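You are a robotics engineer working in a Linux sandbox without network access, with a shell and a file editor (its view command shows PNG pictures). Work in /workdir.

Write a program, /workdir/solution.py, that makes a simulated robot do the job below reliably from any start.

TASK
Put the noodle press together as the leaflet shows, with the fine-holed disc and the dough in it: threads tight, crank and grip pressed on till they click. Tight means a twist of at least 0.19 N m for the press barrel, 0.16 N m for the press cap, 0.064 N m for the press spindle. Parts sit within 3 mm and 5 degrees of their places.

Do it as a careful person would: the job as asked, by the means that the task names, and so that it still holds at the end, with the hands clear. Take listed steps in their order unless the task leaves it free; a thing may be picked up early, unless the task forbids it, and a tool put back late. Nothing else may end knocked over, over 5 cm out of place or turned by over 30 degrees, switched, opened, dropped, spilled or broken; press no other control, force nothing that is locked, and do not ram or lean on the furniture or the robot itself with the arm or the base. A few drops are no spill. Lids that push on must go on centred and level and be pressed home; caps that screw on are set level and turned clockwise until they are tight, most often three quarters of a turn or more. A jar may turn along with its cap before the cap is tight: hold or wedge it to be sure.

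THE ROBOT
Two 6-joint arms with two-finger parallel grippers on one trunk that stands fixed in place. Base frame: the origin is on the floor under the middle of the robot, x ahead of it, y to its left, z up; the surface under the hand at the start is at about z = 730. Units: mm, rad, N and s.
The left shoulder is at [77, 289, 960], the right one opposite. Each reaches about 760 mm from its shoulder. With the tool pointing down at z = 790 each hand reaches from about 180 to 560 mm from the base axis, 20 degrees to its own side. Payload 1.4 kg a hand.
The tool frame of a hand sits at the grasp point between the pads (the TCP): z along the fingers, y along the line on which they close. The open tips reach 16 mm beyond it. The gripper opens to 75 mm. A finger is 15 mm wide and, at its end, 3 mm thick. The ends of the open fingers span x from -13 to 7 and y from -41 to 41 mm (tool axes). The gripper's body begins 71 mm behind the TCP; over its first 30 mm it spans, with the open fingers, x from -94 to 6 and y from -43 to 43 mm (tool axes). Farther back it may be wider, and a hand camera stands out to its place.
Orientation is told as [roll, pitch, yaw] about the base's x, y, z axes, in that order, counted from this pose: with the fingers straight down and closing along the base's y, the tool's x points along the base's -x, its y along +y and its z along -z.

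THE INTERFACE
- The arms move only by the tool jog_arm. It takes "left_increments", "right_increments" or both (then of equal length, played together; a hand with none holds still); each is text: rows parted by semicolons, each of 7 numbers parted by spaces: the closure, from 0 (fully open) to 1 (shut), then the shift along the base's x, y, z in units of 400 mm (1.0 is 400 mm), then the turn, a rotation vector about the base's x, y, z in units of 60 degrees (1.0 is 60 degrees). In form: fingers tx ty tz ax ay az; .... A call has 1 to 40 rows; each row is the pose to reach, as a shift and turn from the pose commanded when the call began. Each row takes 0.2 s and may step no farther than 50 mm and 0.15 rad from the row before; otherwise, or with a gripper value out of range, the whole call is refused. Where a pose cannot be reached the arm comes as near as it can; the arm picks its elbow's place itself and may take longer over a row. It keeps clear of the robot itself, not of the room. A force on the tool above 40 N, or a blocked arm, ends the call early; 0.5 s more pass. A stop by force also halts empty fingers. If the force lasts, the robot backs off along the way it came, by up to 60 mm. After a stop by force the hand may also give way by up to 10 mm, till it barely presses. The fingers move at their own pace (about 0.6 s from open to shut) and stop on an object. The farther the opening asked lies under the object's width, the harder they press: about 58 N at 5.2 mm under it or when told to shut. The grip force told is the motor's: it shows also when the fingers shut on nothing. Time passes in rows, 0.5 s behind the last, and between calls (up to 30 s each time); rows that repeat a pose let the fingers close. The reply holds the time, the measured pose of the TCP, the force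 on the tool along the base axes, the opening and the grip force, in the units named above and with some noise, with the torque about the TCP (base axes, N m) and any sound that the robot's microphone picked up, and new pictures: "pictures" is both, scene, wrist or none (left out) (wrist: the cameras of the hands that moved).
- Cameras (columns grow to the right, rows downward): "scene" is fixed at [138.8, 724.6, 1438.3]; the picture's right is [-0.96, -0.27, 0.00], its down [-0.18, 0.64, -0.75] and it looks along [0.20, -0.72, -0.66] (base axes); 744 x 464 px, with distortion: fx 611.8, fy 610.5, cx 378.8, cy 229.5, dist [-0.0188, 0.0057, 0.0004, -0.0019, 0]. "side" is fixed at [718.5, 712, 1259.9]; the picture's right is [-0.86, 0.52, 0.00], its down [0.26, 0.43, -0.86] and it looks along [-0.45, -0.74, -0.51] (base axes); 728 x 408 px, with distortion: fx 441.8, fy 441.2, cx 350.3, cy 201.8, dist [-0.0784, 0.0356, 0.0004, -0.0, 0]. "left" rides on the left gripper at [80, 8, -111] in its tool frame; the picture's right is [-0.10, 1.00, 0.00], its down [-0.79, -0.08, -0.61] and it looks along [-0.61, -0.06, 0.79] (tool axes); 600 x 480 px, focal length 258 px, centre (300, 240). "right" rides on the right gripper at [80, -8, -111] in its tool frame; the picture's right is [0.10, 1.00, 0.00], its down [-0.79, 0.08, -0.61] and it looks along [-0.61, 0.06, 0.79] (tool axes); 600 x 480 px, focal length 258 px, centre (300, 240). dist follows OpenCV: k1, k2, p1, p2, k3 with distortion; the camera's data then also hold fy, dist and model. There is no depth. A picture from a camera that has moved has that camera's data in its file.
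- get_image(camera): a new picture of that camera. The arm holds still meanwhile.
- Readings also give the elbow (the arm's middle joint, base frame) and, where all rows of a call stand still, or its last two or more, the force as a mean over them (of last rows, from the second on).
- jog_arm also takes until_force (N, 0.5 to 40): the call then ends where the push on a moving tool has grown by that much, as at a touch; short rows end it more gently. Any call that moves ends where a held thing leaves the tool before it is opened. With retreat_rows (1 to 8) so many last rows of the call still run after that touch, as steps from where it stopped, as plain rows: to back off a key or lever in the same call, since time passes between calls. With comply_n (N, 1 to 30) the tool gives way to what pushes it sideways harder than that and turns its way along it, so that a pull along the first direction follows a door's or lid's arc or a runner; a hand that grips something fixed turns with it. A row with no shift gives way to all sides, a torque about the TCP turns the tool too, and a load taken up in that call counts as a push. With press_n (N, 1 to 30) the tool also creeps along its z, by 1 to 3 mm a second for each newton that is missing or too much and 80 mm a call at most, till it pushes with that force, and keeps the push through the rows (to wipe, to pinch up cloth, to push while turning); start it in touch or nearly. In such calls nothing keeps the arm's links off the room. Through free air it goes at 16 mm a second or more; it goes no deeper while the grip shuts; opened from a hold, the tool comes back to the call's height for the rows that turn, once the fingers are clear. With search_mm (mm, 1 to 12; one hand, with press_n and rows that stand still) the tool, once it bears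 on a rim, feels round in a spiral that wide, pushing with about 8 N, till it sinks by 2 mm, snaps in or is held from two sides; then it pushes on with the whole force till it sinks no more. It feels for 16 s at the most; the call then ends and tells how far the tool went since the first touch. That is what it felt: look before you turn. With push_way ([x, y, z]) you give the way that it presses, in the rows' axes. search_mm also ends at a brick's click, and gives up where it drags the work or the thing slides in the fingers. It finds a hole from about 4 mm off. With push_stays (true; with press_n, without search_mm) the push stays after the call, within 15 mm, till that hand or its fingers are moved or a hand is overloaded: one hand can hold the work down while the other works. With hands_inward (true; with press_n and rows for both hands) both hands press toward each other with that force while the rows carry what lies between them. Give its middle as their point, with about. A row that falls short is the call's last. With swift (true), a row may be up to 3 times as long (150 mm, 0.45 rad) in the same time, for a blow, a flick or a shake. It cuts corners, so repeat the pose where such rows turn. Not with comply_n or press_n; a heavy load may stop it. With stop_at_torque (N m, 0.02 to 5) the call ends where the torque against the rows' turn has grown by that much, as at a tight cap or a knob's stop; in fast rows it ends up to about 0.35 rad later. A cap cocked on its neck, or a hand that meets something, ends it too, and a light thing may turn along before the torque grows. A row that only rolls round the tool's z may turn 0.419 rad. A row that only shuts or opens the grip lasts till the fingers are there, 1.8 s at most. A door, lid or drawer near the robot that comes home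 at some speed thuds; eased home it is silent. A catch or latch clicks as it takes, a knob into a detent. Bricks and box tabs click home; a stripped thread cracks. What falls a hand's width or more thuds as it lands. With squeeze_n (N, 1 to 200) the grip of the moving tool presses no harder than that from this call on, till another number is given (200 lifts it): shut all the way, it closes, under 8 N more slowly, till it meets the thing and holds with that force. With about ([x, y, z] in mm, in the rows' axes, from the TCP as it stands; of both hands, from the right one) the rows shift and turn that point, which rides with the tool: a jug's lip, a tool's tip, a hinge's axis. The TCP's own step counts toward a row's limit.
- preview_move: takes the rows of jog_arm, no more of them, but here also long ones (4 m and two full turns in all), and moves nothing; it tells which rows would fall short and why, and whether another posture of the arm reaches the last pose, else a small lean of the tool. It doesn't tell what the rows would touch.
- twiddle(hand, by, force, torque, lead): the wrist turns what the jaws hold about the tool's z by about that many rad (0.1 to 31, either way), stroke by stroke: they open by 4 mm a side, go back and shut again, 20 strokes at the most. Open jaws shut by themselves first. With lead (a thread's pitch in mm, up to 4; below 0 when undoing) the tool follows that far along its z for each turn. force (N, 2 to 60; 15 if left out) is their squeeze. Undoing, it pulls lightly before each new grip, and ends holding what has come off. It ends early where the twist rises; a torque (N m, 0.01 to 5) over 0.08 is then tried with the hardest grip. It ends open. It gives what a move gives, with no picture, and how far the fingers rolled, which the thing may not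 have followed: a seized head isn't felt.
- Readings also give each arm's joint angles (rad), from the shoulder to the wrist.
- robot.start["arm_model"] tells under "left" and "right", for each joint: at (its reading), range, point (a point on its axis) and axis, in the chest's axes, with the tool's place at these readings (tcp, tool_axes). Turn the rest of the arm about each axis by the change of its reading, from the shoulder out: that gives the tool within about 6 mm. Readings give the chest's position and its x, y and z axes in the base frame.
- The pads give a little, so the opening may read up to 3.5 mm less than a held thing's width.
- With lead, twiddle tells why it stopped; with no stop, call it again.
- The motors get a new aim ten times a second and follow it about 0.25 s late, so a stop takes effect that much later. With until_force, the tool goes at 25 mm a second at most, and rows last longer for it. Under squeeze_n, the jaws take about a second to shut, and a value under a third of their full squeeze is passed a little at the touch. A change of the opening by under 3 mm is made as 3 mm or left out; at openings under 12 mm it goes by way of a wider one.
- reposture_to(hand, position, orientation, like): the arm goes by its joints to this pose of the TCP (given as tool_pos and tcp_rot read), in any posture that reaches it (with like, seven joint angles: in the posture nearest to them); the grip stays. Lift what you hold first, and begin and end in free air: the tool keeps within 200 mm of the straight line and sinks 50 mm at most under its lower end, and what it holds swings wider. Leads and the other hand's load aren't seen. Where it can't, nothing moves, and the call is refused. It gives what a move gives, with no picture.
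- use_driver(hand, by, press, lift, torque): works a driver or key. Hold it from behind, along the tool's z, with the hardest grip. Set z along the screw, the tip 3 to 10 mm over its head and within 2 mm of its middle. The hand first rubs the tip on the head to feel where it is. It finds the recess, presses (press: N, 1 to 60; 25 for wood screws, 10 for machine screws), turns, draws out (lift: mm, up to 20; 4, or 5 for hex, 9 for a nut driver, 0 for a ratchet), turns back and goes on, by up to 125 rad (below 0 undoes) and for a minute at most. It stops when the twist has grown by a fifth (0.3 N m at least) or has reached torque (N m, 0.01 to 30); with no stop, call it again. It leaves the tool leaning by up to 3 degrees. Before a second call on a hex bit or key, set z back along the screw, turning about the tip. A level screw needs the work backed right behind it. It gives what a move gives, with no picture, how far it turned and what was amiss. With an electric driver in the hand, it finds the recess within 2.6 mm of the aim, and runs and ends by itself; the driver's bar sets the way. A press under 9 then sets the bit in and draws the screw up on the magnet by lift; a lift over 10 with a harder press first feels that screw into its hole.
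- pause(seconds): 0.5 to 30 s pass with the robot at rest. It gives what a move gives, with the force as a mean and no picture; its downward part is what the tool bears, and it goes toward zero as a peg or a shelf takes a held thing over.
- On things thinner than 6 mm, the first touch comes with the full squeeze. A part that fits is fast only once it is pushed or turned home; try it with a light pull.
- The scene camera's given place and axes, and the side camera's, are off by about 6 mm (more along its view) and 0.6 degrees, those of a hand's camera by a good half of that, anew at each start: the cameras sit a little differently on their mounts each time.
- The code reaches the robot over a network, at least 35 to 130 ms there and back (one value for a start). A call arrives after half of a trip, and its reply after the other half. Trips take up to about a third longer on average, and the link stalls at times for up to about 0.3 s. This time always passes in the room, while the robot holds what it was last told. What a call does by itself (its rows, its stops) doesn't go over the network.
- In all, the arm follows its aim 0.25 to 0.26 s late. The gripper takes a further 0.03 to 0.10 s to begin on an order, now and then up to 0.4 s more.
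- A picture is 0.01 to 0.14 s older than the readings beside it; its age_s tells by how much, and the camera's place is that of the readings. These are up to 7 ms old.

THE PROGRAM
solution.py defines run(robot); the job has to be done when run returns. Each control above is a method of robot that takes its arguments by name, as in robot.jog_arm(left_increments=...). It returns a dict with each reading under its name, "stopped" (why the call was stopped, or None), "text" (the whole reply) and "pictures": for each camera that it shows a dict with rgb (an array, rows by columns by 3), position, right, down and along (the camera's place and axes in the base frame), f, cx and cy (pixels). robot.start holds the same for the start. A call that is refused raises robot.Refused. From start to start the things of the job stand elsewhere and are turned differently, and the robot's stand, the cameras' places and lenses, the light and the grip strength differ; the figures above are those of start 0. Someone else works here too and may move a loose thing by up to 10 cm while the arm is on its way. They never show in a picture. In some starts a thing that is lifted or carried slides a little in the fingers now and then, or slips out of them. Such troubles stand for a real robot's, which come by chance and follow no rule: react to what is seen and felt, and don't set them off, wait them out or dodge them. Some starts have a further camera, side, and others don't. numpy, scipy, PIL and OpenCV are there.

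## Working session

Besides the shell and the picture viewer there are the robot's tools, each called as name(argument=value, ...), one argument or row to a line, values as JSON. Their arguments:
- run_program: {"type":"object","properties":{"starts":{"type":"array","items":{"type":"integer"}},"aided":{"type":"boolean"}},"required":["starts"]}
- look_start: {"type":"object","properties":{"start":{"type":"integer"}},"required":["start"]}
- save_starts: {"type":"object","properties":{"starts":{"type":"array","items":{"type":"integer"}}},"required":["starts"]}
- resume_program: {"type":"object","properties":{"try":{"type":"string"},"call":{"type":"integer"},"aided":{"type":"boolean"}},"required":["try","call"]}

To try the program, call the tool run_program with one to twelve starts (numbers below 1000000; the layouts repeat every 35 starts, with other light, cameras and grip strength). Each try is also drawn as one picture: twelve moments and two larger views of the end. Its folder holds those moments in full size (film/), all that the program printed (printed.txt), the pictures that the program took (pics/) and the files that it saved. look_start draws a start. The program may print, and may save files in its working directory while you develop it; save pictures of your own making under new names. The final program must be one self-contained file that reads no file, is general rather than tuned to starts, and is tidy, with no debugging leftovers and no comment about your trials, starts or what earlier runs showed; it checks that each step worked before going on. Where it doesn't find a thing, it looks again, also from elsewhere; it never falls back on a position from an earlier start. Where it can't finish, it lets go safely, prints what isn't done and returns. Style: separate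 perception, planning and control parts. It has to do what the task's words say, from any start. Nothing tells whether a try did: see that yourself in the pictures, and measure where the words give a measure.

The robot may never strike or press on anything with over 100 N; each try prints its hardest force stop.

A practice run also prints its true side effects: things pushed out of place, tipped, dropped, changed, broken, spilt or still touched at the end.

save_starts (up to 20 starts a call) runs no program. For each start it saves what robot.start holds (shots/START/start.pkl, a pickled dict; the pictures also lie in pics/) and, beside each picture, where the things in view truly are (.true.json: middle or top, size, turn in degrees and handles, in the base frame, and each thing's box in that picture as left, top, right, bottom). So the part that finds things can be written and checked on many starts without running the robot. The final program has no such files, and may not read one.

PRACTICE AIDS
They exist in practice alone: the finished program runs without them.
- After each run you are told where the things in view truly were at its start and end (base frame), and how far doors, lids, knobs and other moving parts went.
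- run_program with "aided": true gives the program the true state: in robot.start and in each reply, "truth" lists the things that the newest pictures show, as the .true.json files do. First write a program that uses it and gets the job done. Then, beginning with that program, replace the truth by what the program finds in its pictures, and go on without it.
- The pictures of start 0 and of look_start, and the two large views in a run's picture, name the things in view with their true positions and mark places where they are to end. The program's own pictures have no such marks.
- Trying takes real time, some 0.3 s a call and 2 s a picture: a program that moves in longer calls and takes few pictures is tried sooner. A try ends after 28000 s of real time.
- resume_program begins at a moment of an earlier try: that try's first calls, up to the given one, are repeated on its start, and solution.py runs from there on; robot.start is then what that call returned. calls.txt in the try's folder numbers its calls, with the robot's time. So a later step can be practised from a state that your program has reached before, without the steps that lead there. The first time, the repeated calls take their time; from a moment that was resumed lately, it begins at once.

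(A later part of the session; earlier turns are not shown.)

```bash
cd /workdir; cat src/20_sight.py src/25_fit.py
```

```text
# =============================================================================
# Perception: pictures and the calibration of the arms
# =============================================================================

SIDES = ("left", "right")
MIRROR = {"left": np.array([1.0, -1.0, 1.0]), "right": np.ones(3)}
FULL_OPENING = 75.0

# Edges of the open right hand's fingers as its camera sees them; the finger lies to their left.
FINGER_EDGES = np.array([[[8.1, 62.2, -59.5], [4.9, 41.2, 1.2]],
                         [[-12.6, 38.3, 12.4], [-49.1, 39.6, -33.6]],
                         [[7.0, -47.3, -19.0], [5.3, -61.6, -48.9]],
                         [[6.4, -42.0, 5.2], [6.6, -44.8, -11.5]],
                         [[-40.9, -39.6, -22.1], [-8.3, -37.4, 11.3]]])
# Corners (x, thickness, z) of a finger's tip and of its root.
FINGER_PIECES = ([(7, 0, 16), (-10, 0, 16), (7, 4, 16), (-10, 4, 16), (7, 0, -20), (-40, 0, -20), (7, 12, -20), (-40, 8, -20)],
                 [(7, 0, -20), (-40, 0, -20), (7, 12, -20), (-40, 8, -20), (7, 26, -48), (7, 26, -74), (7, 0, -74),
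                  (-62, 0, -42), (-94, 0, -74), (-94, 26, -74)])
PALM = Block([-94, -66, -100], [8, 66, -55])


def other_side(side):
    return SIDES[1 - SIDES.index(side)]


def sample(image, pixels):
    """The image's values at pixel positions of any shape (..., 2)."""
    flat = pixels.reshape(-1, 2).astype(np.float32)
    rows = np.pad(flat, ((0, 1024 - len(flat) % 1024), (0, 0))).reshape(-1, 1024, 2)
    values = cv2.remap(image, rows, None, cv2.INTER_LINEAR, borderMode=cv2.BORDER_REPLICATE)
    return values.reshape((-1,) + image.shape[2:])[:len(flat)].reshape(pixels.shape[:-1] + image.shape[2:])


def ramp(values, none, full):
    return np.clip((values - none) / (full - none), 0, 1)


def peak_offset(values, index):
    """Where between its neighbours the peak at index lies, along the last axis."""
    index = np.clip(index, 1, values.shape[-1] - 2)
    a, b, c = (np.take_along_axis(values, (index + k)[..., None], -1)[..., 0] for k in (-1, 0, 1))
    return index + np.clip(0.5 * (a - c) / (a - 2 * b + c - 1e-9), -1, 1)


class Shot:
    """A picture of a hand camera, with the state of its arm."""

    def __init__(self, side, picture, q, lean, opening):
        self.side, self.q, self.lean, self.opening = side, q, lean, opening
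        self.rgb = picture["rgb"]
        self.focal, self.centre = picture["f"], np.array([picture["cx"], picture["cy"]])
        self.slack = np.zeros(6)
        self.tool = self.camera = self.frame = self.free = None
        self.border = np.zeros((0, 4))

    def project(self, points, camera=None):
        camera = self.camera if camera is None else camera
        local = (points - camera[:3, 3]) @ camera[:3, :3]
        return self.centre + self.focal * local[..., :2] / np.maximum(local[..., 2:], 1.0)

    def local_rays(self, pixels):
        return unit(np.concatenate([(pixels - self.centre) / self.focal, np.ones(pixels.shape[:-1] + (1,))], -1))

    def on_plane(self, pixels, height):
        """Where the rays of these pixels meet a level plane."""
        rays = self.local_rays(pixels) @ self.camera[:3, :3].T
        return self.camera[:3, 3] + rays * (height - self.camera[2, 3]) / np.minimum(rays[..., 2:], -1e-3)

    def sees(self, pixels):
        """Whether these pixels lie in the picture and clear of the hand."""
        return sample(self.free, pixels) > 0

    def before_fingers(self, points):
        """Whether these points lie in the picture between the jaws or in front of them."""
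        x, y, _ = place(inverse(self.tool), points).T
        return ((np.abs(y) < self.opening / 2 + 1.5) | (x > 9)) & (sample(self.frame, self.project(points)) > 0)

    def mask_hand(self, mount):
        """Marks the pixels that the palm and the picture's margin leave (frame), and the fingers too (free)."""
        def cover(piece):
            cv2.fillConvexPoly(hand, cv2.convexHull(np.rint(self.project(piece, mount)).astype(np.int32)), 1)

        hand = np.ones(self.rgb.shape[:2], np.uint8)
        hand[1:int(self.project(PALM.corners(), mount)[:, 1].mean()), 1:-1] = 0
        cover(PALM.corners())
        self.frame = 1 - cv2.dilate(hand, np.ones((7, 7), np.uint8))
        for sign in (-1, 1):
            for piece in FINGER_PIECES:
                cover((np.array(piece) + self.opening / 2 * Y) * [1, sign, 1])
        self.free = 1 - cv2.dilate(hand, np.ones((7, 7), np.uint8))

    @cached_property
    def tones(self):
        """Colour against the board's: (linear picture, warmth, yellowness, brightness)."""
        image = cv2.GaussianBlur(self.rgb.astype(np.float32), (0, 0), 0.7) + 6
        warmth = np.log(image[..., 0] / image[..., 2])
        lit = (self.free > 0) & (image[..., 1] > 0.6 * np.median(image[self.free > 0][:, 1]))
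        coolest = np.percentile(warmth[lit], 8)
        image /= np.median(image[lit & (warmth < coolest + 0.08)], 0)
        red, green, blue = np.moveaxis(np.log(image), -1, 0)
        return image, red - blue, green - 0.6 * red - 0.4 * blue, green

    @cached_property
    def materials(self):
        """How much each pixel looks like brass or dough, like dark wood, like the table and like the board."""
        _, warmth, yellowness, _ = self.tones
        yellow = ramp(warmth, 0.3, 0.55) * ramp(yellowness, -0.025, 0.015)
        red = ramp(yellowness, -0.10, -0.15)
        board = ramp(warmth, 0.2, 0.08) * ramp(yellowness, -0.04, -0.02) * (self.rgb.min(2) < 245)
        return np.dstack([yellow, red, ramp(warmth, 0.45, 0.65) * (1 - yellow) * (1 - red), board]).astype(np.float32)

    @cached_property
    def slopes(self):
        """The slopes of warmth and of light, each along the columns and the rows."""
        image = cv2.GaussianBlur(self.tones[0], (0, 0), 1.1)
        light = image.mean(2)
        return np.dstack([cv2.Sobel(channel, cv2.CV_32F, *way) / (8 * light + 2)
                          for channel in (image[..., 0] - image[..., 2], light) for way in ((1, 0), (0, 1))])

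    def find_border(self):
        """Finds points where the blue board borders on the wooden table, with outward normals."""
        image, warmth, yellowness, brightness = self.tones
        blue = cv2.morphologyEx(((warmth < 0.3) & (brightness > -1.0)).astype(np.uint8), cv2.MORPH_OPEN, np.ones((3, 3)))
        outlines = [c[::4, 0] for c in cv2.findContours(blue, cv2.RETR_LIST, cv2.CHAIN_APPROX_NONE)[0] if len(c) > 60]
        if not outlines:
            return
        pixels = np.vstack(outlines).astype(float)
        soft = cv2.GaussianBlur(blue.astype(np.float32), (0, 0), 2.5)
        normals = -unit(np.stack([sample(cv2.Sobel(soft, cv2.CV_32F, *d), pixels) for d in ((1, 0), (0, 1))], -1))
        steps = np.arange(-4, 5.1, 0.5)
        across = pixels[:, None] + steps[:, None] * normals[:, None]
        colours = sample(image, across)
        profile = colours[..., 2] - colours[..., 0]
        inner, outer = profile[:, :3].mean(1), profile[:, -3:].mean(1)
        share = np.clip((profile - outer[:, None]) / np.maximum(inner - outer, 1e-3)[:, None], 0, 1)
        edge = pixels + (steps[0] - 0.25 + 0.5 * share.sum(1))[:, None] * normals
        good = (self.sees(across).all(1) & (sample(warmth, pixels - 7 * normals) < 0.17)
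                & (sample(warmth, across[:, -1]) > 0.55) & (sample(yellowness, across[:, -1]) < 0.05))
        self.border = np.c_[edge, normals][good]


class Calibration:
    """Where the hands truly are, given what the motors read, and where the board lies.

    An arm's error is a joint offset, a sag under gravity and a play against the way of its last motion
    (6 numbers each), and its camera's seat on the hand (6 more). All are fitted, with the board's place,
    to the board's borders and the fingers' edges in the hand cameras' pictures.
    """

    EXPECTED = np.r_[np.zeros(6), np.array([0, 1, 1, 4, 4, 0, -2.8, -1, -0.3, -1.4, -1.7, -0.7]) * 1e-3, np.zeros(6)]
    SPREAD = np.r_[np.full(6, 0.03), np.array([0.1, 1.5, 3, 6, 8, 0.1] + [1.0] * 6) * 1e-3, [3.0] * 3, [0.005] * 3]
    SLACK = 0.002

    def __init__(self, start):
        self.chains = {side: Chain(start, side) for side in SIDES}
        self.errors = {side: self.EXPECTED.copy() for side in SIDES}
        self.seats, self.finger_pixels = {}, {}
        for side in SIDES:
            view = start["pictures"][side]
            axes = Rotation.from_matrix(np.array([view["right"], view["down"], view["along"]]).T).as_matrix()
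            self.seats[side] = inverse(read_pose(start, side)) @ pose(view["position"], axes)
        self.board = None
        self.shots = []

    @property
    def board_pose(self):
        return pose([self.board[0], self.board[1], BOARD_TOP], turn(self.board[2] * Z))

    def mount(self, side, errors=None):
        seat = (self.errors[side] if errors is None else errors)[18:]
        return pose(self.seats[side][:3, 3] + seat[:3], turn(seat[3:]) @ self.seats[side][:3, :3])

    def _terms(self, side, q, lean):
        gravity = self.chains[side].gravity(q)
        return np.stack(np.broadcast_arrays(np.ones(6), gravity, lean), -2)

    def bend(self, side, q, lean=0.0):
        """True joint angles less the motors' readings q."""
        return np.sum(self._terms(side, q, lean) * self.errors[side][:18].reshape(3, 6), -2)

    def locate(self, shot):
        true = shot.q + self.bend(shot.side, shot.q, shot.lean) + shot.slack
        shot.tool = self.chains[shot.side].fk(true)
        shot.camera = shot.tool @ self.mount(shot.side)

    def add(self, shot):
        shot.find_border()
        self.shots.append(shot)

    def measure_fingers(self, side):
        """Finds the open fingers' edges in the mean of the side's pictures."""
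        shots = [s for s in self.shots if s.side == side and s.opening > FULL_OPENING - 1]
        grey = cv2.GaussianBlur(np.mean([s.rgb.mean(2) for s in shots], 0).astype(np.float32), (0, 0), 0.6)
        errors = self.errors[side]
        for reach in (14, 8, 4, 3):
            points, normals = self._finger_lines(side, errors, shots[0])
            steps = np.arange(-reach, reach + 0.1, 0.5)
            profile = sample(grey, points[..., None, :] + steps[:, None] * normals[..., None, :])
            slope = np.gradient(profile, axis=-1)
            offsets = steps[0] + 0.5 * peak_offset(slope, slope.argmax(-1))
            self.finger_pixels[side] = (points + offsets[..., None] * normals, shots[0])

            def misfit(seat):
                return np.r_[self._finger_misfit(side, np.r_[errors[:18], seat]), seat / self.SPREAD[18:]]

            errors[18:] = least_squares(misfit, errors[18:], loss="soft_l1", x_scale=self.SPREAD[18:]).x
        for shot in shots:
            shot.mask_hand(self.mount(side))

    def _finger_lines(self, side, errors, shot):
        ends = shot.project(FINGER_EDGES * MIRROR[side], self.mount(side, errors))
        way = ends[:, 1:] - ends[:, :1]
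        normals = unit(way[..., ::-1] * [-1, 1]) * MIRROR[side][1]
        return ends[:, :1] + np.linspace(0, 1, 12)[:, None] * way, normals

    def _finger_misfit(self, side, errors):
        pixels, shot = self.finger_pixels[side]
        points, normals = self._finger_lines(side, errors, shot)
        return np.sum((pixels - points) * normals, -1).ravel() / 1.5

    def guess_board(self):
        """A first place for the board: the rectangle that holds most of the borders seen."""
        points, normals = [], []
        for shot in self.shots:
            here = shot.on_plane(shot.border[:, :2], BOARD_TOP)
            along = shot.on_plane(shot.border[:, :2] + shot.border[:, :1:-1] * [-1, 1], BOARD_TOP) - here
            near = np.linalg.norm(here - shot.camera[:3, 3], axis=1) < 650
            points.append(here[near, :2])
            normals.append(unit(np.cross(Z, along))[near, :2])
        points, normals = np.vstack(points), np.vstack(normals)
        yaw = np.angle(np.sum(np.exp(4j * heading(normals)))) / 4
        axes = turn(yaw * Z)[:2, :2]
        points, normals = points @ axes, normals @ axes
        middle = []
        for k in range(2):
            on = np.abs(normals[:, k]) > 0.95
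            votes = points[on, k] - np.sign(normals[on, k]) * BOARD_HALF[k]
            support = np.exp(-0.5 * ((votes[:, None] - votes) / 25) ** 2).sum(1)
            middle.append(votes[support.argmax()])
        self.board = np.r_[axes @ middle, yaw]

    def _border_misfit(self, shot, camera, board, which=None):
        """Distances (pixels) of the shot's border points from the board's four borders, or from one each."""
        local = inverse(pose([board[0], board[1], BOARD_TOP], turn(board[2] * Z))) @ camera
        outward = np.array([X, -X, Y, -Y])
        on_border = outward * np.repeat(BOARD_HALF, 2)[:, None]
        beyond = np.sum((local[:3, 3] - on_border) * outward, 1) > 0
        on_border[beyond, 2] = TABLE_TOP - BOARD_TOP
        planes = unit(np.cross(np.cross(Z, outward), local[:3, 3] - on_border)) @ local[:3, :3]
        misfit = shot.focal * shot.local_rays(shot.border[:, :2]) @ planes.T
        if which is None:
            return np.where(shot.border[:, 2:] @ unit(planes[:, :2]).T > 0.9, np.abs(misfit), np.inf)
        return misfit[np.arange(len(misfit)), which]

    def _shot_equations(self, shot, gate):
        """Normal equations of one shot in (its joint angles, its camera's seat, the board)."""
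        apart = self._border_misfit(shot, shot.camera, self.board)
        which = apart.argmin(1)
        used = apart.min(1) < gate
        true = shot.q + self.bend(shot.side, shot.q, shot.lean) + shot.slack
        misfit = self._border_misfit(shot, shot.camera, self.board, which)[used]
        tiny, errors = 1e-5, self.errors[shot.side]
        cameras = list(self.chains[shot.side].fk(true + tiny * np.eye(6)) @ self.mount(shot.side))
        cameras += [shot.tool @ self.mount(shot.side, errors + step) for step in tiny * np.eye(24)[18:]]
        moved = [self._border_misfit(shot, camera, self.board, which) for camera in cameras]
        moved += [self._border_misfit(shot, shot.camera, self.board + step, which) for step in tiny * np.eye(3)]
        slopes = (np.array(moved).T[used] - misfit[:, None]) / tiny
        weights = 1 / (1 + (4 * misfit / gate) ** 2) / max(1.0, gate / 4) ** 2
        return slopes.T @ (slopes * weights[:, None]), slopes.T @ (weights * misfit), misfit

    def solve(self, gates):
        """Refits everything, counting border points within each gate (pixels) in turn.

        Returns, for each side, how many points agree in the end.
        """
        spread = np.r_[self.SPREAD, self.SPREAD, 300, 300, 0.3]
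        for gate in gates:
            state = np.r_[[self.errors[side] - self.EXPECTED for side in SIDES]].ravel()
            normal, pull = np.diag(spread ** -2.0), np.r_[state, 0, 0, 0] / spread ** 2
            follow, agreeing = [], dict.fromkeys(SIDES, 0)
            for shot in self.shots:
                if len(shot.border) < 8:
                    continue
                H, g, misfit = self._shot_equations(shot, gate)
                agreeing[shot.side] += int(np.sum(np.abs(misfit) < 1))
                first = 24 * SIDES.index(shot.side)
                spreads = np.zeros((15, 51))
                spreads[:6, first:first + 18] = np.hstack([np.diag(t) for t in self._terms(shot.side, shot.q, shot.lean)])
                spreads[6:12, first + 18:first + 24], spreads[12:, 48:] = np.eye(6), np.eye(3)
                own = np.linalg.inv(H[:6, :6] + np.eye(6) / self.SLACK ** 2)
                own_pull, coupling = g[:6] + shot.slack / self.SLACK ** 2, H[:6] @ spreads
                normal += spreads.T @ H @ spreads - coupling.T @ own @ coupling
                pull += spreads.T @ g - coupling.T @ own @ own_pull
                follow.append((shot, own, own_pull, coupling))
            for side in self.finger_pixels:
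                first, errors = 24 * SIDES.index(side), self.errors[side]
                misfit = self._finger_misfit(side, errors)
                slopes = np.array([self._finger_misfit(side, errors + step) - misfit for step in 1e-5 * np.eye(24)]).T / 1e-5
                weights = 1 / (1 + (2 * misfit) ** 2)
                normal[first:first + 24, first:first + 24] += slopes.T @ (slopes * weights[:, None])
                pull[first:first + 24] += slopes.T @ (weights * misfit)
            step = -np.linalg.solve(normal, pull)
            self.errors["left"] += step[:24]
            self.errors["right"] += step[24:48]
            self.board += step[48:]
            self.covariance = np.linalg.inv(normal)
            for shot, own, own_pull, coupling in follow:
                shot.slack = shot.slack - own @ (own_pull + coupling @ step)
            for shot in self.shots:
                self.locate(shot)
        return agreeing


def read_pose(reply, side):
    """The tool's pose as the motors tell it."""
    return pose(reply[side + "_tool_pos"], Rotation.from_euler("xyz", reply[side + "_tcp_rot"]).as_matrix() @ FINGERS_DOWN)
# =============================================================================
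# Perception: fitting shapes to the edges in pictures
# =============================================================================

@dataclass
class Belief:
    """Where a shape is thought to be; spread is the doubt in shift and turn along the axes of pivot."""

    shape: Shape
    pose: np.ndarray
    spread: np.ndarray
    pivot: np.ndarray = None
    match: float = 0.0
    seen: float = 0.0
    doubt: np.ndarray = None
    step: np.ndarray = field(default_factory=lambda: np.zeros(6))

    def __post_init__(self):
        self.spread = np.array(self.spread, float)
        self.pivot = self.pose if self.pivot is None else self.pivot
        self.offset = inverse(self.pivot) @ self.pose

    def advance(self, step):
        self.step = self.step + step
        self.pose = nudged(self.pivot, self.step) @ self.offset


def edge_contrast(hue, shade, outline):
    """How much the slopes of warmth and light look like an edge; at an outline the colour should cool outward."""
    return np.where(outline, np.hypot(np.where(hue < 0, hue, 0.3 * hue), 0.5 * shade), np.hypot(0.5 * hue, shade))


class EdgeTrace:
    """A shape's edges in one shot, and the picture's edges that lie near them."""

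    CHOICES = 4

    def __init__(self, belief, shot, camera, screens):
        eye = place(inverse(belief.pose), camera[None, :3, 3])[0]
        pitch = np.clip(3.0 * np.linalg.norm(eye - belief.shape.middle) / shot.focal, 1.0, 4.0)
        points, normals, outline = belief.shape.edges(eye, pitch)
        points, normals = place(belief.pose, points), normals @ belief.pose[:3, :3].T
        pixels = shot.project(points, camera)
        across = unit(shot.project(points + 0.1 * normals, camera) - pixels)
        fore = shot.before_fingers(points)
        keep = (fore | shot.sees(pixels)) & ((points - camera[:3, 3]) @ camera[:3, 2] > 20)
        for shape, where in screens:
            local = place(inverse(where), np.vstack([camera[:3, 3], points[keep]]))
            ways = local[1:] - local[0]
            keep[keep] = ~shape.blocks(np.tile(local[0], (len(ways), 1)), unit(ways), np.linalg.norm(ways, axis=1) - 1)
        self.share = keep.mean() if len(keep) else 0.0
        self.points, self.pixels, self.across, self.outline = points[keep], pixels[keep], across[keep], outline[keep]
        self.on_finger = ~shot.sees(self.pixels)

    def find_edges(self, shot, reach):
        steps = np.arange(-reach - 1, reach + 1.1, 0.5)
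        line = self.pixels[:, None] + steps[:, None] * self.across[:, None]
        along = self.across[:, None, ::-1] * [-1, 1]
        colours = np.mean([sample(shot.tones[0], line + k * along) for k in (-1.3, 0, 1.3)], 0)
        light = colours.mean(-1)
        scale = ndimage.uniform_filter1d(light, 7, axis=1) + 0.25
        contrast = edge_contrast(np.gradient(colours[..., 0] - colours[..., 2], 0.5, axis=1) / scale,
                                 np.gradient(light, 0.5, axis=1) / scale, self.outline[:, None])
        peaks = np.zeros_like(contrast)
        inner = contrast[:, 1:-1]
        peaks[:, 1:-1] = inner * (inner >= contrast[:, :-2]) * (inner > contrast[:, 2:])
        peaks *= np.where(self.on_finger[:, None], np.gradient(light, axis=1) < 0, shot.sees(line))
        best = np.argsort(-peaks, 1)[:, :self.CHOICES]
        strength = np.take_along_axis(peaks, best, 1) ** 2
        self.strength = strength / (strength + np.where(self.outline, 0.08, 0.05)[:, None] ** 2)
        self.offsets = steps[0] + 0.5 * np.stack([peak_offset(contrast, index) for index in best.T], 1)

    def slopes(self, shot, camera, pivot):
        """How far each point moves across its edge (pixels) for a shift and turn of the shape about pivot."""
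        local = (self.points - camera[:3, 3]) @ camera[:3, :3]
        pull = np.c_[self.across, -np.sum(self.across * local[:, :2], 1) / local[:, 2]] * (shot.focal / local[:, 2:])
        pull = pull @ camera[:3, :3].T
        return np.c_[pull @ pivot[:3, :3], np.cross(self.points - pivot[:3, 3], pull) @ pivot[:3, :3]]

    def agreement(self, moved, blur):
        """For each point: how surely an edge lies near it, and how far off (pixels)."""
        apart = self.offsets - moved[:, None]
        likely = self.strength * np.exp(-0.5 * (apart / blur) ** 2)
        total = likely.sum(1)
        return total / (total + 0.15), np.sum(likely * apart, 1) / (total + 1e-9)


def scan_shape(belief, shots, steps, screens=()):
    """Moves a belief by the one of these steps (n, 6) that lays its outline best on the pictures' edges."""
    motions = nudged(belief.pivot, steps) @ inverse(belief.pivot)
    scores = -np.sum((steps / (belief.spread + 1e-7)) ** 2, 1) / 8
    for shot in shots:
        trace = EdgeTrace(belief, shot, shot.camera, screens)
        use = np.flatnonzero(trace.outline & ~trace.on_finger)
        use = use[::len(use) // 120 + 1]
        pixels = shot.project(place(motions, trace.points[use]))
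        slopes = sample(shot.slopes, pixels).reshape(pixels.shape[:2] + (2, 2))
        contrast = edge_contrast(*np.einsum("npkd,pd->knp", slopes, trace.across[use]), True) ** 2
        scores += np.where(shot.sees(pixels), contrast / (contrast + 0.06 ** 2), 0.3).sum(1)
    belief.advance(steps[scores.argmax()])


def level_steps(reach, stride, spins=(0.0,)):
    """Steps on a level grid, each with every spin."""
    line = np.arange(-(reach // stride), reach // stride + 1) * stride
    return np.array([(x, y, 0, 0, 0, spin) for x in line for y in line if np.hypot(x, y) <= reach for spin in spins])


def fit_shapes(beliefs, shots, reaches=(7, 3, 2), screens=(), shakes=None):
    """Moves the beliefs till their edges lie on those in the shots.

    shakes gives each shot's doubt (mm) about its camera's place; screens are (shape, pose) that hide
    things. Each belief gets its match (share of its edges found), seen (share of them in view) and doubt.
    """
    shakes = np.zeros(len(shots)) if shakes is None else np.broadcast_to(shakes, len(shots))
    spread = np.concatenate([b.spread for b in beliefs] + [np.repeat([1.0, 0.004], 3) * s for s in shakes]) + 1e-7
    state = np.zeros(len(spread))
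    first_shot = 6 * len(beliefs)
    for reach in reaches:
        traces = []
        for k, shot in enumerate(shots):
            camera = nudged(shot.camera, state[first_shot + 6 * k:][:6])
            for i, belief in enumerate(beliefs):
                others = list(screens) + [(b.shape, b.pose) for b in beliefs if b is not belief]
                trace = EdgeTrace(belief, shot, camera, others)
                if len(trace.points):
                    trace.find_edges(shot, reach)
                    slopes = np.c_[trace.slopes(shot, camera, nudged(belief.pivot, belief.step)), -trace.slopes(shot, camera, camera)]
                    traces.append((belief, trace, slopes, np.r_[6 * i:6 * i + 6, first_shot + 6 * k + np.arange(6)]))
        step = np.zeros(len(spread))
        for blur in np.geomspace(reach / 2, max(0.5, reach / 7), 8):
            normal, pull = np.diag(spread ** -2.0), -(state + step) / spread ** 2
            for _, trace, slopes, index in traces:
                sure, apart = trace.agreement(slopes @ step[index], blur)
                weights = sure * np.where(trace.outline, 1.0, 0.5) / (1.5 ** 2 + blur ** 2)
                normal[np.ix_(index, index)] += slopes.T @ (slopes * weights[:, None])
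                pull[index] += slopes.T @ (weights * apart)
            step += np.linalg.solve(normal * spread * spread[:, None], pull * spread) * spread
        state += step
        for i, belief in enumerate(beliefs):
            belief.advance(step[6 * i:6 * i + 6])
    covariance = np.linalg.inv(normal * spread * spread[:, None]) * spread * spread[:, None]
    for i, belief in enumerate(beliefs):
        mine = [(trace, trace.agreement(slopes @ step[index], 0.7)[0]) for b, trace, slopes, index in traces if b is belief]
        weights = np.concatenate([np.where(trace.outline, 1.0, 0.3) for trace, _ in mine] + [[1e-6]])
        belief.match = float(weights @ np.concatenate([sure for _, sure in mine] + [[0]]) / weights.sum() / 0.87)
        belief.seen = max([trace.share for trace, _ in mine], default=0.0)
        belief.doubt = np.sqrt(np.diag(covariance)[6 * i:6 * i + 6])
    return [nudged(shot.camera, state[first_shot + 6 * k:][:6]) for k, shot in enumerate(shots)]
```

```bash
cd /workdir; cat src/30_find.py src/32_tell.py src/40_room.py
```

```text
# =============================================================================
# Perception: finding the parts
# =============================================================================

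YELLOW, RED, PLAIN = np.eye(3)
UPRIGHT, UPSIDE_DOWN, ON_SIDE, ON_FLANK = np.eye(3), turn(np.pi * X), turn(np.pi / 2 * Y), turn(np.pi / 2 * X)


@dataclass
class Rest:
    """A way for a part to lie: its axes, how many headings differ, how unusual it is, and what it lies on."""

    axes: np.ndarray
    headings: int = 1
    oddity: float = 0.0
    support: str = None
    height: float = 0.0

    def shape(self, name):
        return SHAPES[name].joined(SHAPES[self.support], pose(-self.height * Z)) if self.support else SHAPES[name]

    def poses(self, shape):
        """The shape's poses with its middle over the origin."""
        axes = turn(np.linspace(0, 2 * np.pi, self.headings, endpoint=False)[:, None] * Z) @ self.axes
        lowest = (shape.corners @ self.axes.T)[:, 2].min()
        return pose(-(axes @ shape.middle) * [1, 1, 0] - lowest * Z, axes)


# The colours of each part, and its ways to lie.
LOOKS = {
    "ring": (YELLOW + RED, [Rest(UPRIGHT, 36)]),
    "barrel": (YELLOW, [Rest(ON_SIDE, 24), Rest(UPRIGHT)]),
    "dough": (YELLOW, [Rest(UPRIGHT), Rest(ON_SIDE, 24)]),
    "cap": (YELLOW, [Rest(UPRIGHT), Rest(UPSIDE_DOWN, oddity=0.1)]),
    "piston": (YELLOW, [Rest(UPRIGHT), Rest(UPSIDE_DOWN, oddity=0.1)]),
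    "disc": (YELLOW, [Rest(UPRIGHT, support="post", height=10), Rest(UPRIGHT, oddity=0.1)]),
    "grip": (RED, [Rest(ON_SIDE, 24), Rest(UPRIGHT, oddity=0.1)]),
    "spindle": (PLAIN, [Rest(UPRIGHT, 24, support="block"), Rest(ON_SIDE, 36, 0.15)]),
    "crank": (PLAIN, [Rest(UPRIGHT, 36, support="bar", height=8), Rest(UPRIGHT, 36, 0.15), Rest(ON_FLANK, 36, 0.15), Rest(ON_FLANK.T, 36, 0.15)]),
}


@dataclass
class Sighting(Thing):
    """A place where a part may be."""

    name: str
    rest: Rest
    tilted: bool
    score: float

    def overlaps(self, other):
        points = place(inverse(other.pose) @ self.pose, self.shape.probes[0])
        return np.linalg.norm(self.middle - other.middle) < 18 or np.mean(other.shape.distance(points) < 0) > 0.04


def floor_height(local, spread=0.0):
    """The height of the board or the table under points; both in the board's frame."""
    return np.where(np.all(np.abs(local[..., :2]) < BOARD_HALF + np.asarray(spread)[..., None], -1), 0.0, TABLE_TOP - BOARD_TOP)


class Volume:
    """The space over the workplace, carved by pictures: how surely each cell holds something of each colour."""

    CELL = 3.5
    LOW, HIGH = np.array([-250.0, -490.0, -14.0]), np.array([330.0, 490.0, 130.0])

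    def __init__(self, board_pose, shots):
        self.board_pose = board_pose
        self.random = np.random.default_rng(0)
        lines = [np.arange(a, b, self.CELL, dtype=np.float32) for a, b in zip(self.LOW, self.HIGH)]
        self.cells = np.stack(np.meshgrid(*lines, indexing="ij"), -1)
        points = self.cells.reshape(-1, 3)
        votes, weights = np.zeros((len(points), 4), np.float32), np.zeros((len(points), 2), np.float32)
        live = np.arange(len(points))
        for shot in shots:
            camera = (inverse(board_pose) @ shot.camera).astype(np.float32)
            pixels = shot.project(points[live], camera)
            seen = shot.sees(pixels) & ((points[live] - camera[:3, 3]) @ camera[:3, 2] > 40)
            index, rays = live[seen], points[live[seen]] - camera[:3, 3]
            yellow, red, table, board = sample(shot.materials, pixels[seen]).T
            over_board = floor_height(camera[:3, 3] + rays * camera[2, 3] / np.maximum(-rays[:, 2:], 1e-3), -4.0) == 0
            empty = np.where(over_board, board, np.maximum(board, table))
            plain = (1 - yellow) * (1 - red) * (1 - empty)
            weight = 300 / np.maximum(np.linalg.norm(rays, axis=1), 200)
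            votes[index] += weight[:, None] * np.c_[yellow, red, plain * over_board, empty]
            weights[index] += weight[:, None] * np.c_[np.ones(len(index)), np.where(over_board, 1, 1 - plain)]
            live = live[votes[live, 3] < 2.5]
        shares = votes[:, :3] / (weights[:, [0, 0, 1]] + 0.1)
        solid = ramp(votes[:, 3] / (weights[:, 0] + 0.1), 0.4, 0.05)
        self.filled = (ramp(shares, 0.25, 0.7) * solid[:, None]).reshape(self.cells.shape).astype(np.float32)

    def clear(self, thing, margin=5.0):
        """Empties the cells that a known thing accounts for."""
        shape, where = thing.shape, inverse(self.board_pose) @ thing.pose
        near = np.argwhere(self.filled.any(-1))
        points = place(inverse(where), self.cells[tuple(near.T)])
        planes = ConvexHull(shape.corners).equations
        inside = ((points @ planes[:, :3].T + planes[:, 3]).max(1) < margin) & (shape.distance(points) < margin + 22)
        self.filled[tuple(near[inside].T)] = 0

    def _scores(self, grid, shape, poses, order):
        inner, shell = (ndimage.map_coordinates(grid, np.moveaxis((place(poses, points) - self.LOW) / self.CELL, -1, 0), order=order).mean(-1)
                        for points in shape.probes)
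        return inner - 0.8 * shell

    def _refine(self, grid, shape, where, free):
        """Climbs from a pose to the best one near it: on its level, or else free to tilt and rise."""
        spread = np.array([4, 4, 4, 0.2, 0.2, 0.15] if free else [3, 3, 0, 0, 0, 0.08])
        for scale in np.geomspace(1.0, 0.15, 14 if free else 6):
            steps = np.vstack([np.zeros(6), self.random.normal(0, scale * spread, (80, 6))])
            middle = place(where, shape.middle[None])[0]
            poses = pose(middle + steps[:, :3], turn(steps[:, 3:])) @ pose(-middle) @ where
            corners = place(poses, shape.corners)
            sunk = (floor_height(corners, -3.0) - corners[..., 2]).max(-1)
            scores = self._scores(grid, shape, poses, 1) - 0.02 * free * np.maximum(np.abs(sunk) - 1.5, 0)
            where = poses[scores.argmax()]
        return scores.max(), where

    def sightings(self, name, count):
        """The likeliest ways for a part to lie at each of count places."""
        colour, rests = LOOKS[name]
        grid = np.minimum(self.filled @ colour.astype(np.float32), 1)
        spots = self.cells[::2, ::2, 0][ndimage.maximum_filter(grid[:, :, :14].max(2), 3)[::2, ::2] > 0.5]
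        spots[:, 2] = floor_height(spots)
        shapes = [rest.shape(name) for rest in rests]
        origins = [rest.poses(shape) for rest, shape in zip(rests, shapes)]
        scores = [np.array([self._scores(grid, shape, shifted(origin, spots), 0) for origin in poses])
                  for shape, poses in zip(shapes, origins)]
        best = np.max([each.max(0) - rest.oddity for each, rest in zip(scores, rests)], 0)
        out = []
        for _ in range(count):
            if best.max(initial=0) < 0.15:
                break
            near = np.linalg.norm(spots - spots[best.argmax()], axis=1) < max(SHAPES[name].radius, 30)
            best[near] = 0
            for rest, shape, poses, each in zip(rests, shapes, origins, scores):
                k, spot = np.unravel_index(np.where(near, each, -1).argmax(), each.shape)
                overhangs = np.any(np.abs(spots[spot, :2]) > BOARD_HALF - 0.4 * shape.radius) and not rest.support
                for tilted in (False, True)[:1 + overhangs]:
                    score, where = self._refine(grid, shape, shifted(poses[k], spots[spot]), tilted)
                    out.append(Sighting(shape, self.board_pose @ where, name, rest, tilted, score - rest.oddity - 0.07 * tilted))
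        return out


def resting_belief(thing, shift=8.0, spin=0.15, tilt=0.008):
    """A belief about a thing that rests on something, which is the less level the greater tilt is."""
    return Belief(thing.shape, thing.pose, [shift, shift, max(1.5, 25 * tilt), tilt, tilt, spin], pose(thing.middle))


def nearest_shots(thing, shots, count):
    """The nearest shots that show a thing."""
    def distance(shot):
        ahead = (thing.middle - shot.camera[:3, 3]) @ shot.camera[:3, 2] > 40
        share = shot.sees(shot.project(place(thing.pose, thing.shape.corners))).mean()
        return np.linalg.norm(thing.middle - shot.camera[:3, 3]) / share ** 2 if ahead and share > 0.5 else np.inf

    return sorted((shot for shot in shots if distance(shot) < np.inf), key=distance)[:count]


def end_for_end(thing):
    """The pose of a long part that lies the other way round."""
    long_axis = thing.pose[:3, np.ptp(thing.shape.corners, axis=0).argmax()]
    across = np.cross(long_axis, np.cross(Z, long_axis)) if abs(long_axis[2]) < 0.99 else X
    return turned(thing.pose, np.pi * unit(across), thing.middle)


def confirm(sighting, shots):
    """Lays a sighting on the edges in the shots, and adds to its score how well they agree."""
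    shots = nearest_shots(sighting, shots, 4)
    options = [sighting.pose] + [end_for_end(sighting)] * (sighting.name == "crank" or sighting.rest.axes is ON_SIDE and sighting.name in ("grip", "spindle"))
    beliefs = [resting_belief(Thing(sighting.shape, where), 3, 0.1, 0.2 if sighting.tilted else 0.008) for where in options]
    for belief in beliefs:
        fit_shapes([belief], shots, (5, 2.5), shakes=0.7)
    best = max(beliefs, key=lambda belief: belief.match)
    sighting.pose, sighting.score = best.pose, sighting.score + best.match


def find_parts(board_pose, shots, wanted, known=()):
    """Sightings for the wanted parts (a name may come several times) that agree with each other and with known things."""
    volume, wanted, chosen = Volume(board_pose, shots), list(wanted), []
    for thing in known:
        volume.clear(thing)
    for least in (1.3, 1.0, 0.75):
        candidates = []
        for name in dict.fromkeys(wanted):
            found = volume.sightings(name, 2 + wanted.count(name))
            top = max([sighting.score for sighting in found], default=0)
            candidates += [sighting for sighting in found if sighting.score > top - 0.25]
        for sighting in candidates:
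            confirm(sighting, shots)
        for sighting in sorted(candidates, key=lambda sighting: -sighting.score):
            if sighting.name in wanted and sighting.score > least and not any(sighting.overlaps(other) for other in chosen):
                wanted.remove(sighting.name)
                chosen.append(sighting)
                volume.clear(sighting)
    return chosen
# =============================================================================
# Perception: telling like things apart
# =============================================================================

def hole_count(disc, shot):
    """How many separate dark spots a shot shows on a disc's face."""
    line = np.arange(-21, 21.1, 0.35)
    face = np.stack(np.meshgrid(line, line, [2.3], indexing="ij"), -1)[:, :, 0]
    light = np.log(sample(shot.tones[0][..., 1], shot.project(place(disc, face))))
    dark = cv2.morphologyEx(light, cv2.MORPH_BLACKHAT, np.ones((15, 15))) * (np.hypot(face[..., 0], face[..., 1]) < 21)
    return ndimage.label(dark > max(0.05, 0.45 * np.percentile(dark, 99)))[1]


def knurl_lead(barrel, shots):
    """How much more ribbed a barrel looks above its middle than below it; below zero if it is the other way up."""
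    lead = 0.0
    for shot in shots:
        eye = place(inverse(barrel), shot.camera[None, :3, 3])[0]
        around = 25 * level(heading(eye) + np.arange(-0.9, 0.9, 0.02))
        bands = around + (55 + np.outer([1, -1], np.arange(8, 28, 2.0)))[..., None, None] * Z
        pixels = shot.project(place(barrel, bands))
        if shot.sees(pixels).all():
            light = sample(np.log(shot.rgb[..., 1] + np.float32(10)), pixels).mean(1)
            ribs = np.abs(light - ndimage.gaussian_filter1d(light, 3, axis=1)).mean(1)
            lead += (ribs[0] - ribs[1]) / (ribs.sum() + 0.01)
    return lead
# =============================================================================
# Planning: room for the arms
# =============================================================================

# Spheres (x, z, radius) that fill a finger, and (x, y, z, radius) that cover the rest of the right hand.
FINGER_SPHERES = np.array([(x, z, radius) for z, radius, row in (
    (14.3, 1.7, (5, -1.5, -8)), (8, 2.8, (4, -5, -13)), (0, 3.8, (3, -7, -17)), (-10, 5, (2, -11, -25)),
    (-22, 6.5, (0, -16, -33)), (-36, 9.5, (-2, -25, -47)), (-52, 12.5, (-5, -35, -62)), (-66, 13, (-6, -45, -82)))
    for x in row], float)
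BODY_SPHERES = np.array([(x, y, -92, 22) for x in (-70, -44, -14) for y in (-28, 0, 28)]
                        + [(-44, 0, z, 37) for z in (-125, -155, -185)]
                        + [(10, -3, -116, 13), (45, -5, -120, 13), (88, -8, -124, 26)], float)
WRIST = np.array([[-44.0, 0.0, -166.0]])
PLATFORM = Block([-150, -440, 780], [158, 440, 858])
FAR = 80.0


@dataclass
class Posture:
    """An arm's joint angles, its opening, and what it carries (with the pose in the tool's frame)."""

    q: np.ndarray
    opening: float = FULL_OPENING
    cargo: Thing = None


class Room:
    """What stands where, and how much room that leaves an arm.

    All clearances are reckoned so that TIGHT is just enough to grasp by, and WIDE enough to travel by.
    """

    TIGHT, WIDE = 5.0, 24.0
    JOINT_ROOM = 0.07

    def __init__(self, calibration):
        self.calibration, self.chains = calibration, calibration.chains
        self.things = {}
        self.postures = {}
        self.random = np.random.default_rng(0)

    def spheres(self, side, posture):
        """Centres (..., n, 3) and radii of spheres round the fingers, the hand, the wrist and the links."""
        x, z, radius = FINGER_SPHERES.T
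        hand = np.vstack([np.c_[x, sign * (posture.opening / 2 + radius), z, radius] for sign in (1, -1)]
                         + [BODY_SPHERES * np.r_[MIRROR[side], 1]])
        points, _, tool = self.chains[side].joints(posture.q)
        wrist = place(tool, WRIST)
        shares = np.array([0.0, 0.3, 0.6, 0.85])[:, None]
        links = [wrist + 1.6 * (points[..., 4:5, :] - wrist)]
        links += [points[..., j:j + 1, :] + shares * (points[..., j - 1:j, :] - points[..., j:j + 1, :]) for j in (3, 2)]
        return np.concatenate([place(tool, hand[:, :3])] + links, -2), np.r_[hand[:, 3], 42, [50] * 8], tool

    def floor(self, points, spread=0.0):
        """The height of the board or table under points."""
        return BOARD_TOP + floor_height(place(inverse(self.calibration.board_pose), points), spread)

    def _behind(self, points):
        """Distance from what may stand behind the board: the leaning leaflet, and pots past its end."""
        x, y, z = np.moveaxis(place(inverse(self.calibration.board_pose), points), -1, 0)
        x = x - BOARD_HALF[0] - 30
        slope = 0.58 * (z + BOARD_TOP - TABLE_TOP) - 0.81 * x
        return np.minimum(slope, np.maximum.reduce([-x, BOARD_HALF[1] - np.abs(y), z - 240]))

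    @staticmethod
    def from_thing(thing, centres, radii):
        out = np.full(centres.shape[:-1], FAR)
        radii = np.broadcast_to(radii, out.shape)
        near = np.sum((centres - thing.middle) ** 2, -1) < (thing.shape.radius + radii + 40) ** 2
        out[near] = thing.shape.distance(place(inverse(thing.pose), centres[near])) - radii[near]
        return out.min(-1)

    @staticmethod
    def _between(centres, radii, other_centres, other_radii):
        squares = (np.sum(centres ** 2, -1)[..., None] + np.sum(other_centres ** 2, -1)[..., None, :]
                   - 2 * centres @ np.swapaxes(other_centres, -1, -2))
        return (np.sqrt(np.maximum(squares, 0)) - radii[:, None] - other_radii).min((-1, -2))

    def clearance(self, side, posture, close=(), skip=(), others=None):
        """The arm's least clearance in each of the posture's joint angles (n, 6); -FAR where out of range.

        It may come very near the things named in close; others is the other arm's posture.
        """
        out = np.full(len(posture.q), -FAR)
        able = self.chains[side].room(posture.q) > self.JOINT_ROOM
        if not able.any():
            return out
        centres, radii, tool = self.spheres(side, Posture(posture.q[able], posture.opening))
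        coarse = np.r_[1, 15:25, 25, 39:len(radii)]
        hand, links = coarse[:-8], coarse[-4:]
        least = np.minimum.reduce([
            (centres[..., 2] - radii - self.floor(centres, radii + 3)).min(-1) + 4,
            (self._behind(centres) - radii).min(-1),
            (PLATFORM.distance(centres[:, hand]) - radii[hand]).min(-1) - 5,
            self._between(centres[:, hand], radii[hand], centres[:, links], radii[links]),
            self._between(centres[:, hand], radii[hand], self.chains[side].base + np.outer([-50, 20], Z), np.full(2, 70.0))])
        other_centres, other_radii, _ = self.spheres(other_side(side), others or self.postures[other_side(side)])
        least = np.minimum(least, self._between(centres[:, coarse], radii[coarse], other_centres[coarse], other_radii[coarse]) - 12)
        cargo = None if posture.cargo is None else place(tool @ posture.cargo.pose, posture.cargo.shape.corners)
        if cargo is not None:
            least = np.minimum.reduce([least, (cargo[..., 2] - self.floor(cargo)).min(-1) + 8, self._behind(cargo).min(-1) + 15,
                                       PLATFORM.distance(cargo).min(-1),
                                       self._between(cargo, np.zeros(cargo.shape[1]), other_centres, other_radii)])
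        for name, thing in self.things.items():
            if name not in skip:
                ease = self.TIGHT * (name in close)
                least = np.minimum(least, self.from_thing(thing, centres, radii) + ease)
                if cargo is not None and name not in close:
                    least = np.minimum(least, self.from_thing(thing, cargo, 0.0))
        out[able] = least
        return out

    def footing(self, thing, skip=()):
        """How far a thing that is set down lies from the others and from the board's borders."""
        points = place(thing.pose, thing.shape.corners)
        inside = BOARD_HALF - np.abs(place(inverse(self.calibration.board_pose), points)[:, :2])
        return min([inside.min() + 20] + [float(self.from_thing(other, points, 0.0))
                                          for name, other in self.things.items() if name not in skip])

    def steps(self, side, corners, stride=28.0):
        """Joint angles, a row apart, along straight pieces in joint space."""
        out = []
        for a, b in zip(corners, corners[1:]):
            tools = self.chains[side].fk(np.linspace(a, b, 5))
            length = np.linalg.norm(np.diff(tools[:, :3, 3], axis=0), axis=1).sum()
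            count = int(max(length, 300 * np.abs(b - a).max(), 260 * gap(tools[0], tools[-1])[1]) / stride) + 1
            out.append(np.linspace(a, b, count + 1)[1:])
        return np.vstack(out)

    def route(self, side, goal, skip=()):
        """Joint angles, a row apart, from the arm's present posture to goal; None if there is no way."""
        now, chain = self.postures[side], self.chains[side]

        def room_at(q):
            return self.clearance(side, Posture(np.array(q), now.opening, now.cargo), skip=skip)

        def shortfall(corners):
            path = self.steps(side, corners, 14.0)
            climb = 2.5 * np.arange(len(path))
            wanted = np.minimum(self.WIDE, np.minimum(ends[0] + climb, ends[1] + climb[::-1]) - 1.5)
            return (wanted - room_at(path)).max()

        def raised(q):
            tool = chain.fk(q)
            options = [chain.ik(shifted(tool, height * Z)) for height in (40, 90, 150)]
            options += [q - lift * np.array([0, 1, back, 0, 0, 0]) for lift in (0.15, 0.3, 0.5) for back in (0, -0.8)]
            return [[]] + [[option] for option, room in zip(options, room_at(options)) if room > self.TIGHT]

        def length(corners):
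            return np.linalg.norm(np.diff(corners, axis=0) * [1.5, 1.5, 1.2, 0.6, 0.6, 0.3], axis=1).sum()

        ends = room_at([now.q, goal])
        ends[0] = max(ends[0], -10.0)
        if shortfall([now.q, goal]) <= 0:
            return self.steps(side, [now.q, goal])
        ways = sorted(([now.q] + up + down + [goal] for up in raised(now.q) for down in raised(goal)), key=length)
        vias = (now.q + goal) / 2 + self.random.normal(0, 1, (300, 6)) * [0.3, 0.4, 0.4, 0.5, 0.4, 0.6]
        detours = []
        for via in vias[room_at(vias) > self.WIDE]:
            way = ways[self.random.integers(len(ways))]
            detours.append(way[:(len(way) + 1) // 2] + [via] + way[(len(way) + 1) // 2:])
        best, least = None, 8.0
        for way in ways + sorted(detours, key=length)[:80]:
            missing = shortfall(way)
            if missing < least:
                best, least = way, missing
            if missing <= 0:
                break
        return None if best is None else self.steps(side, best)
```

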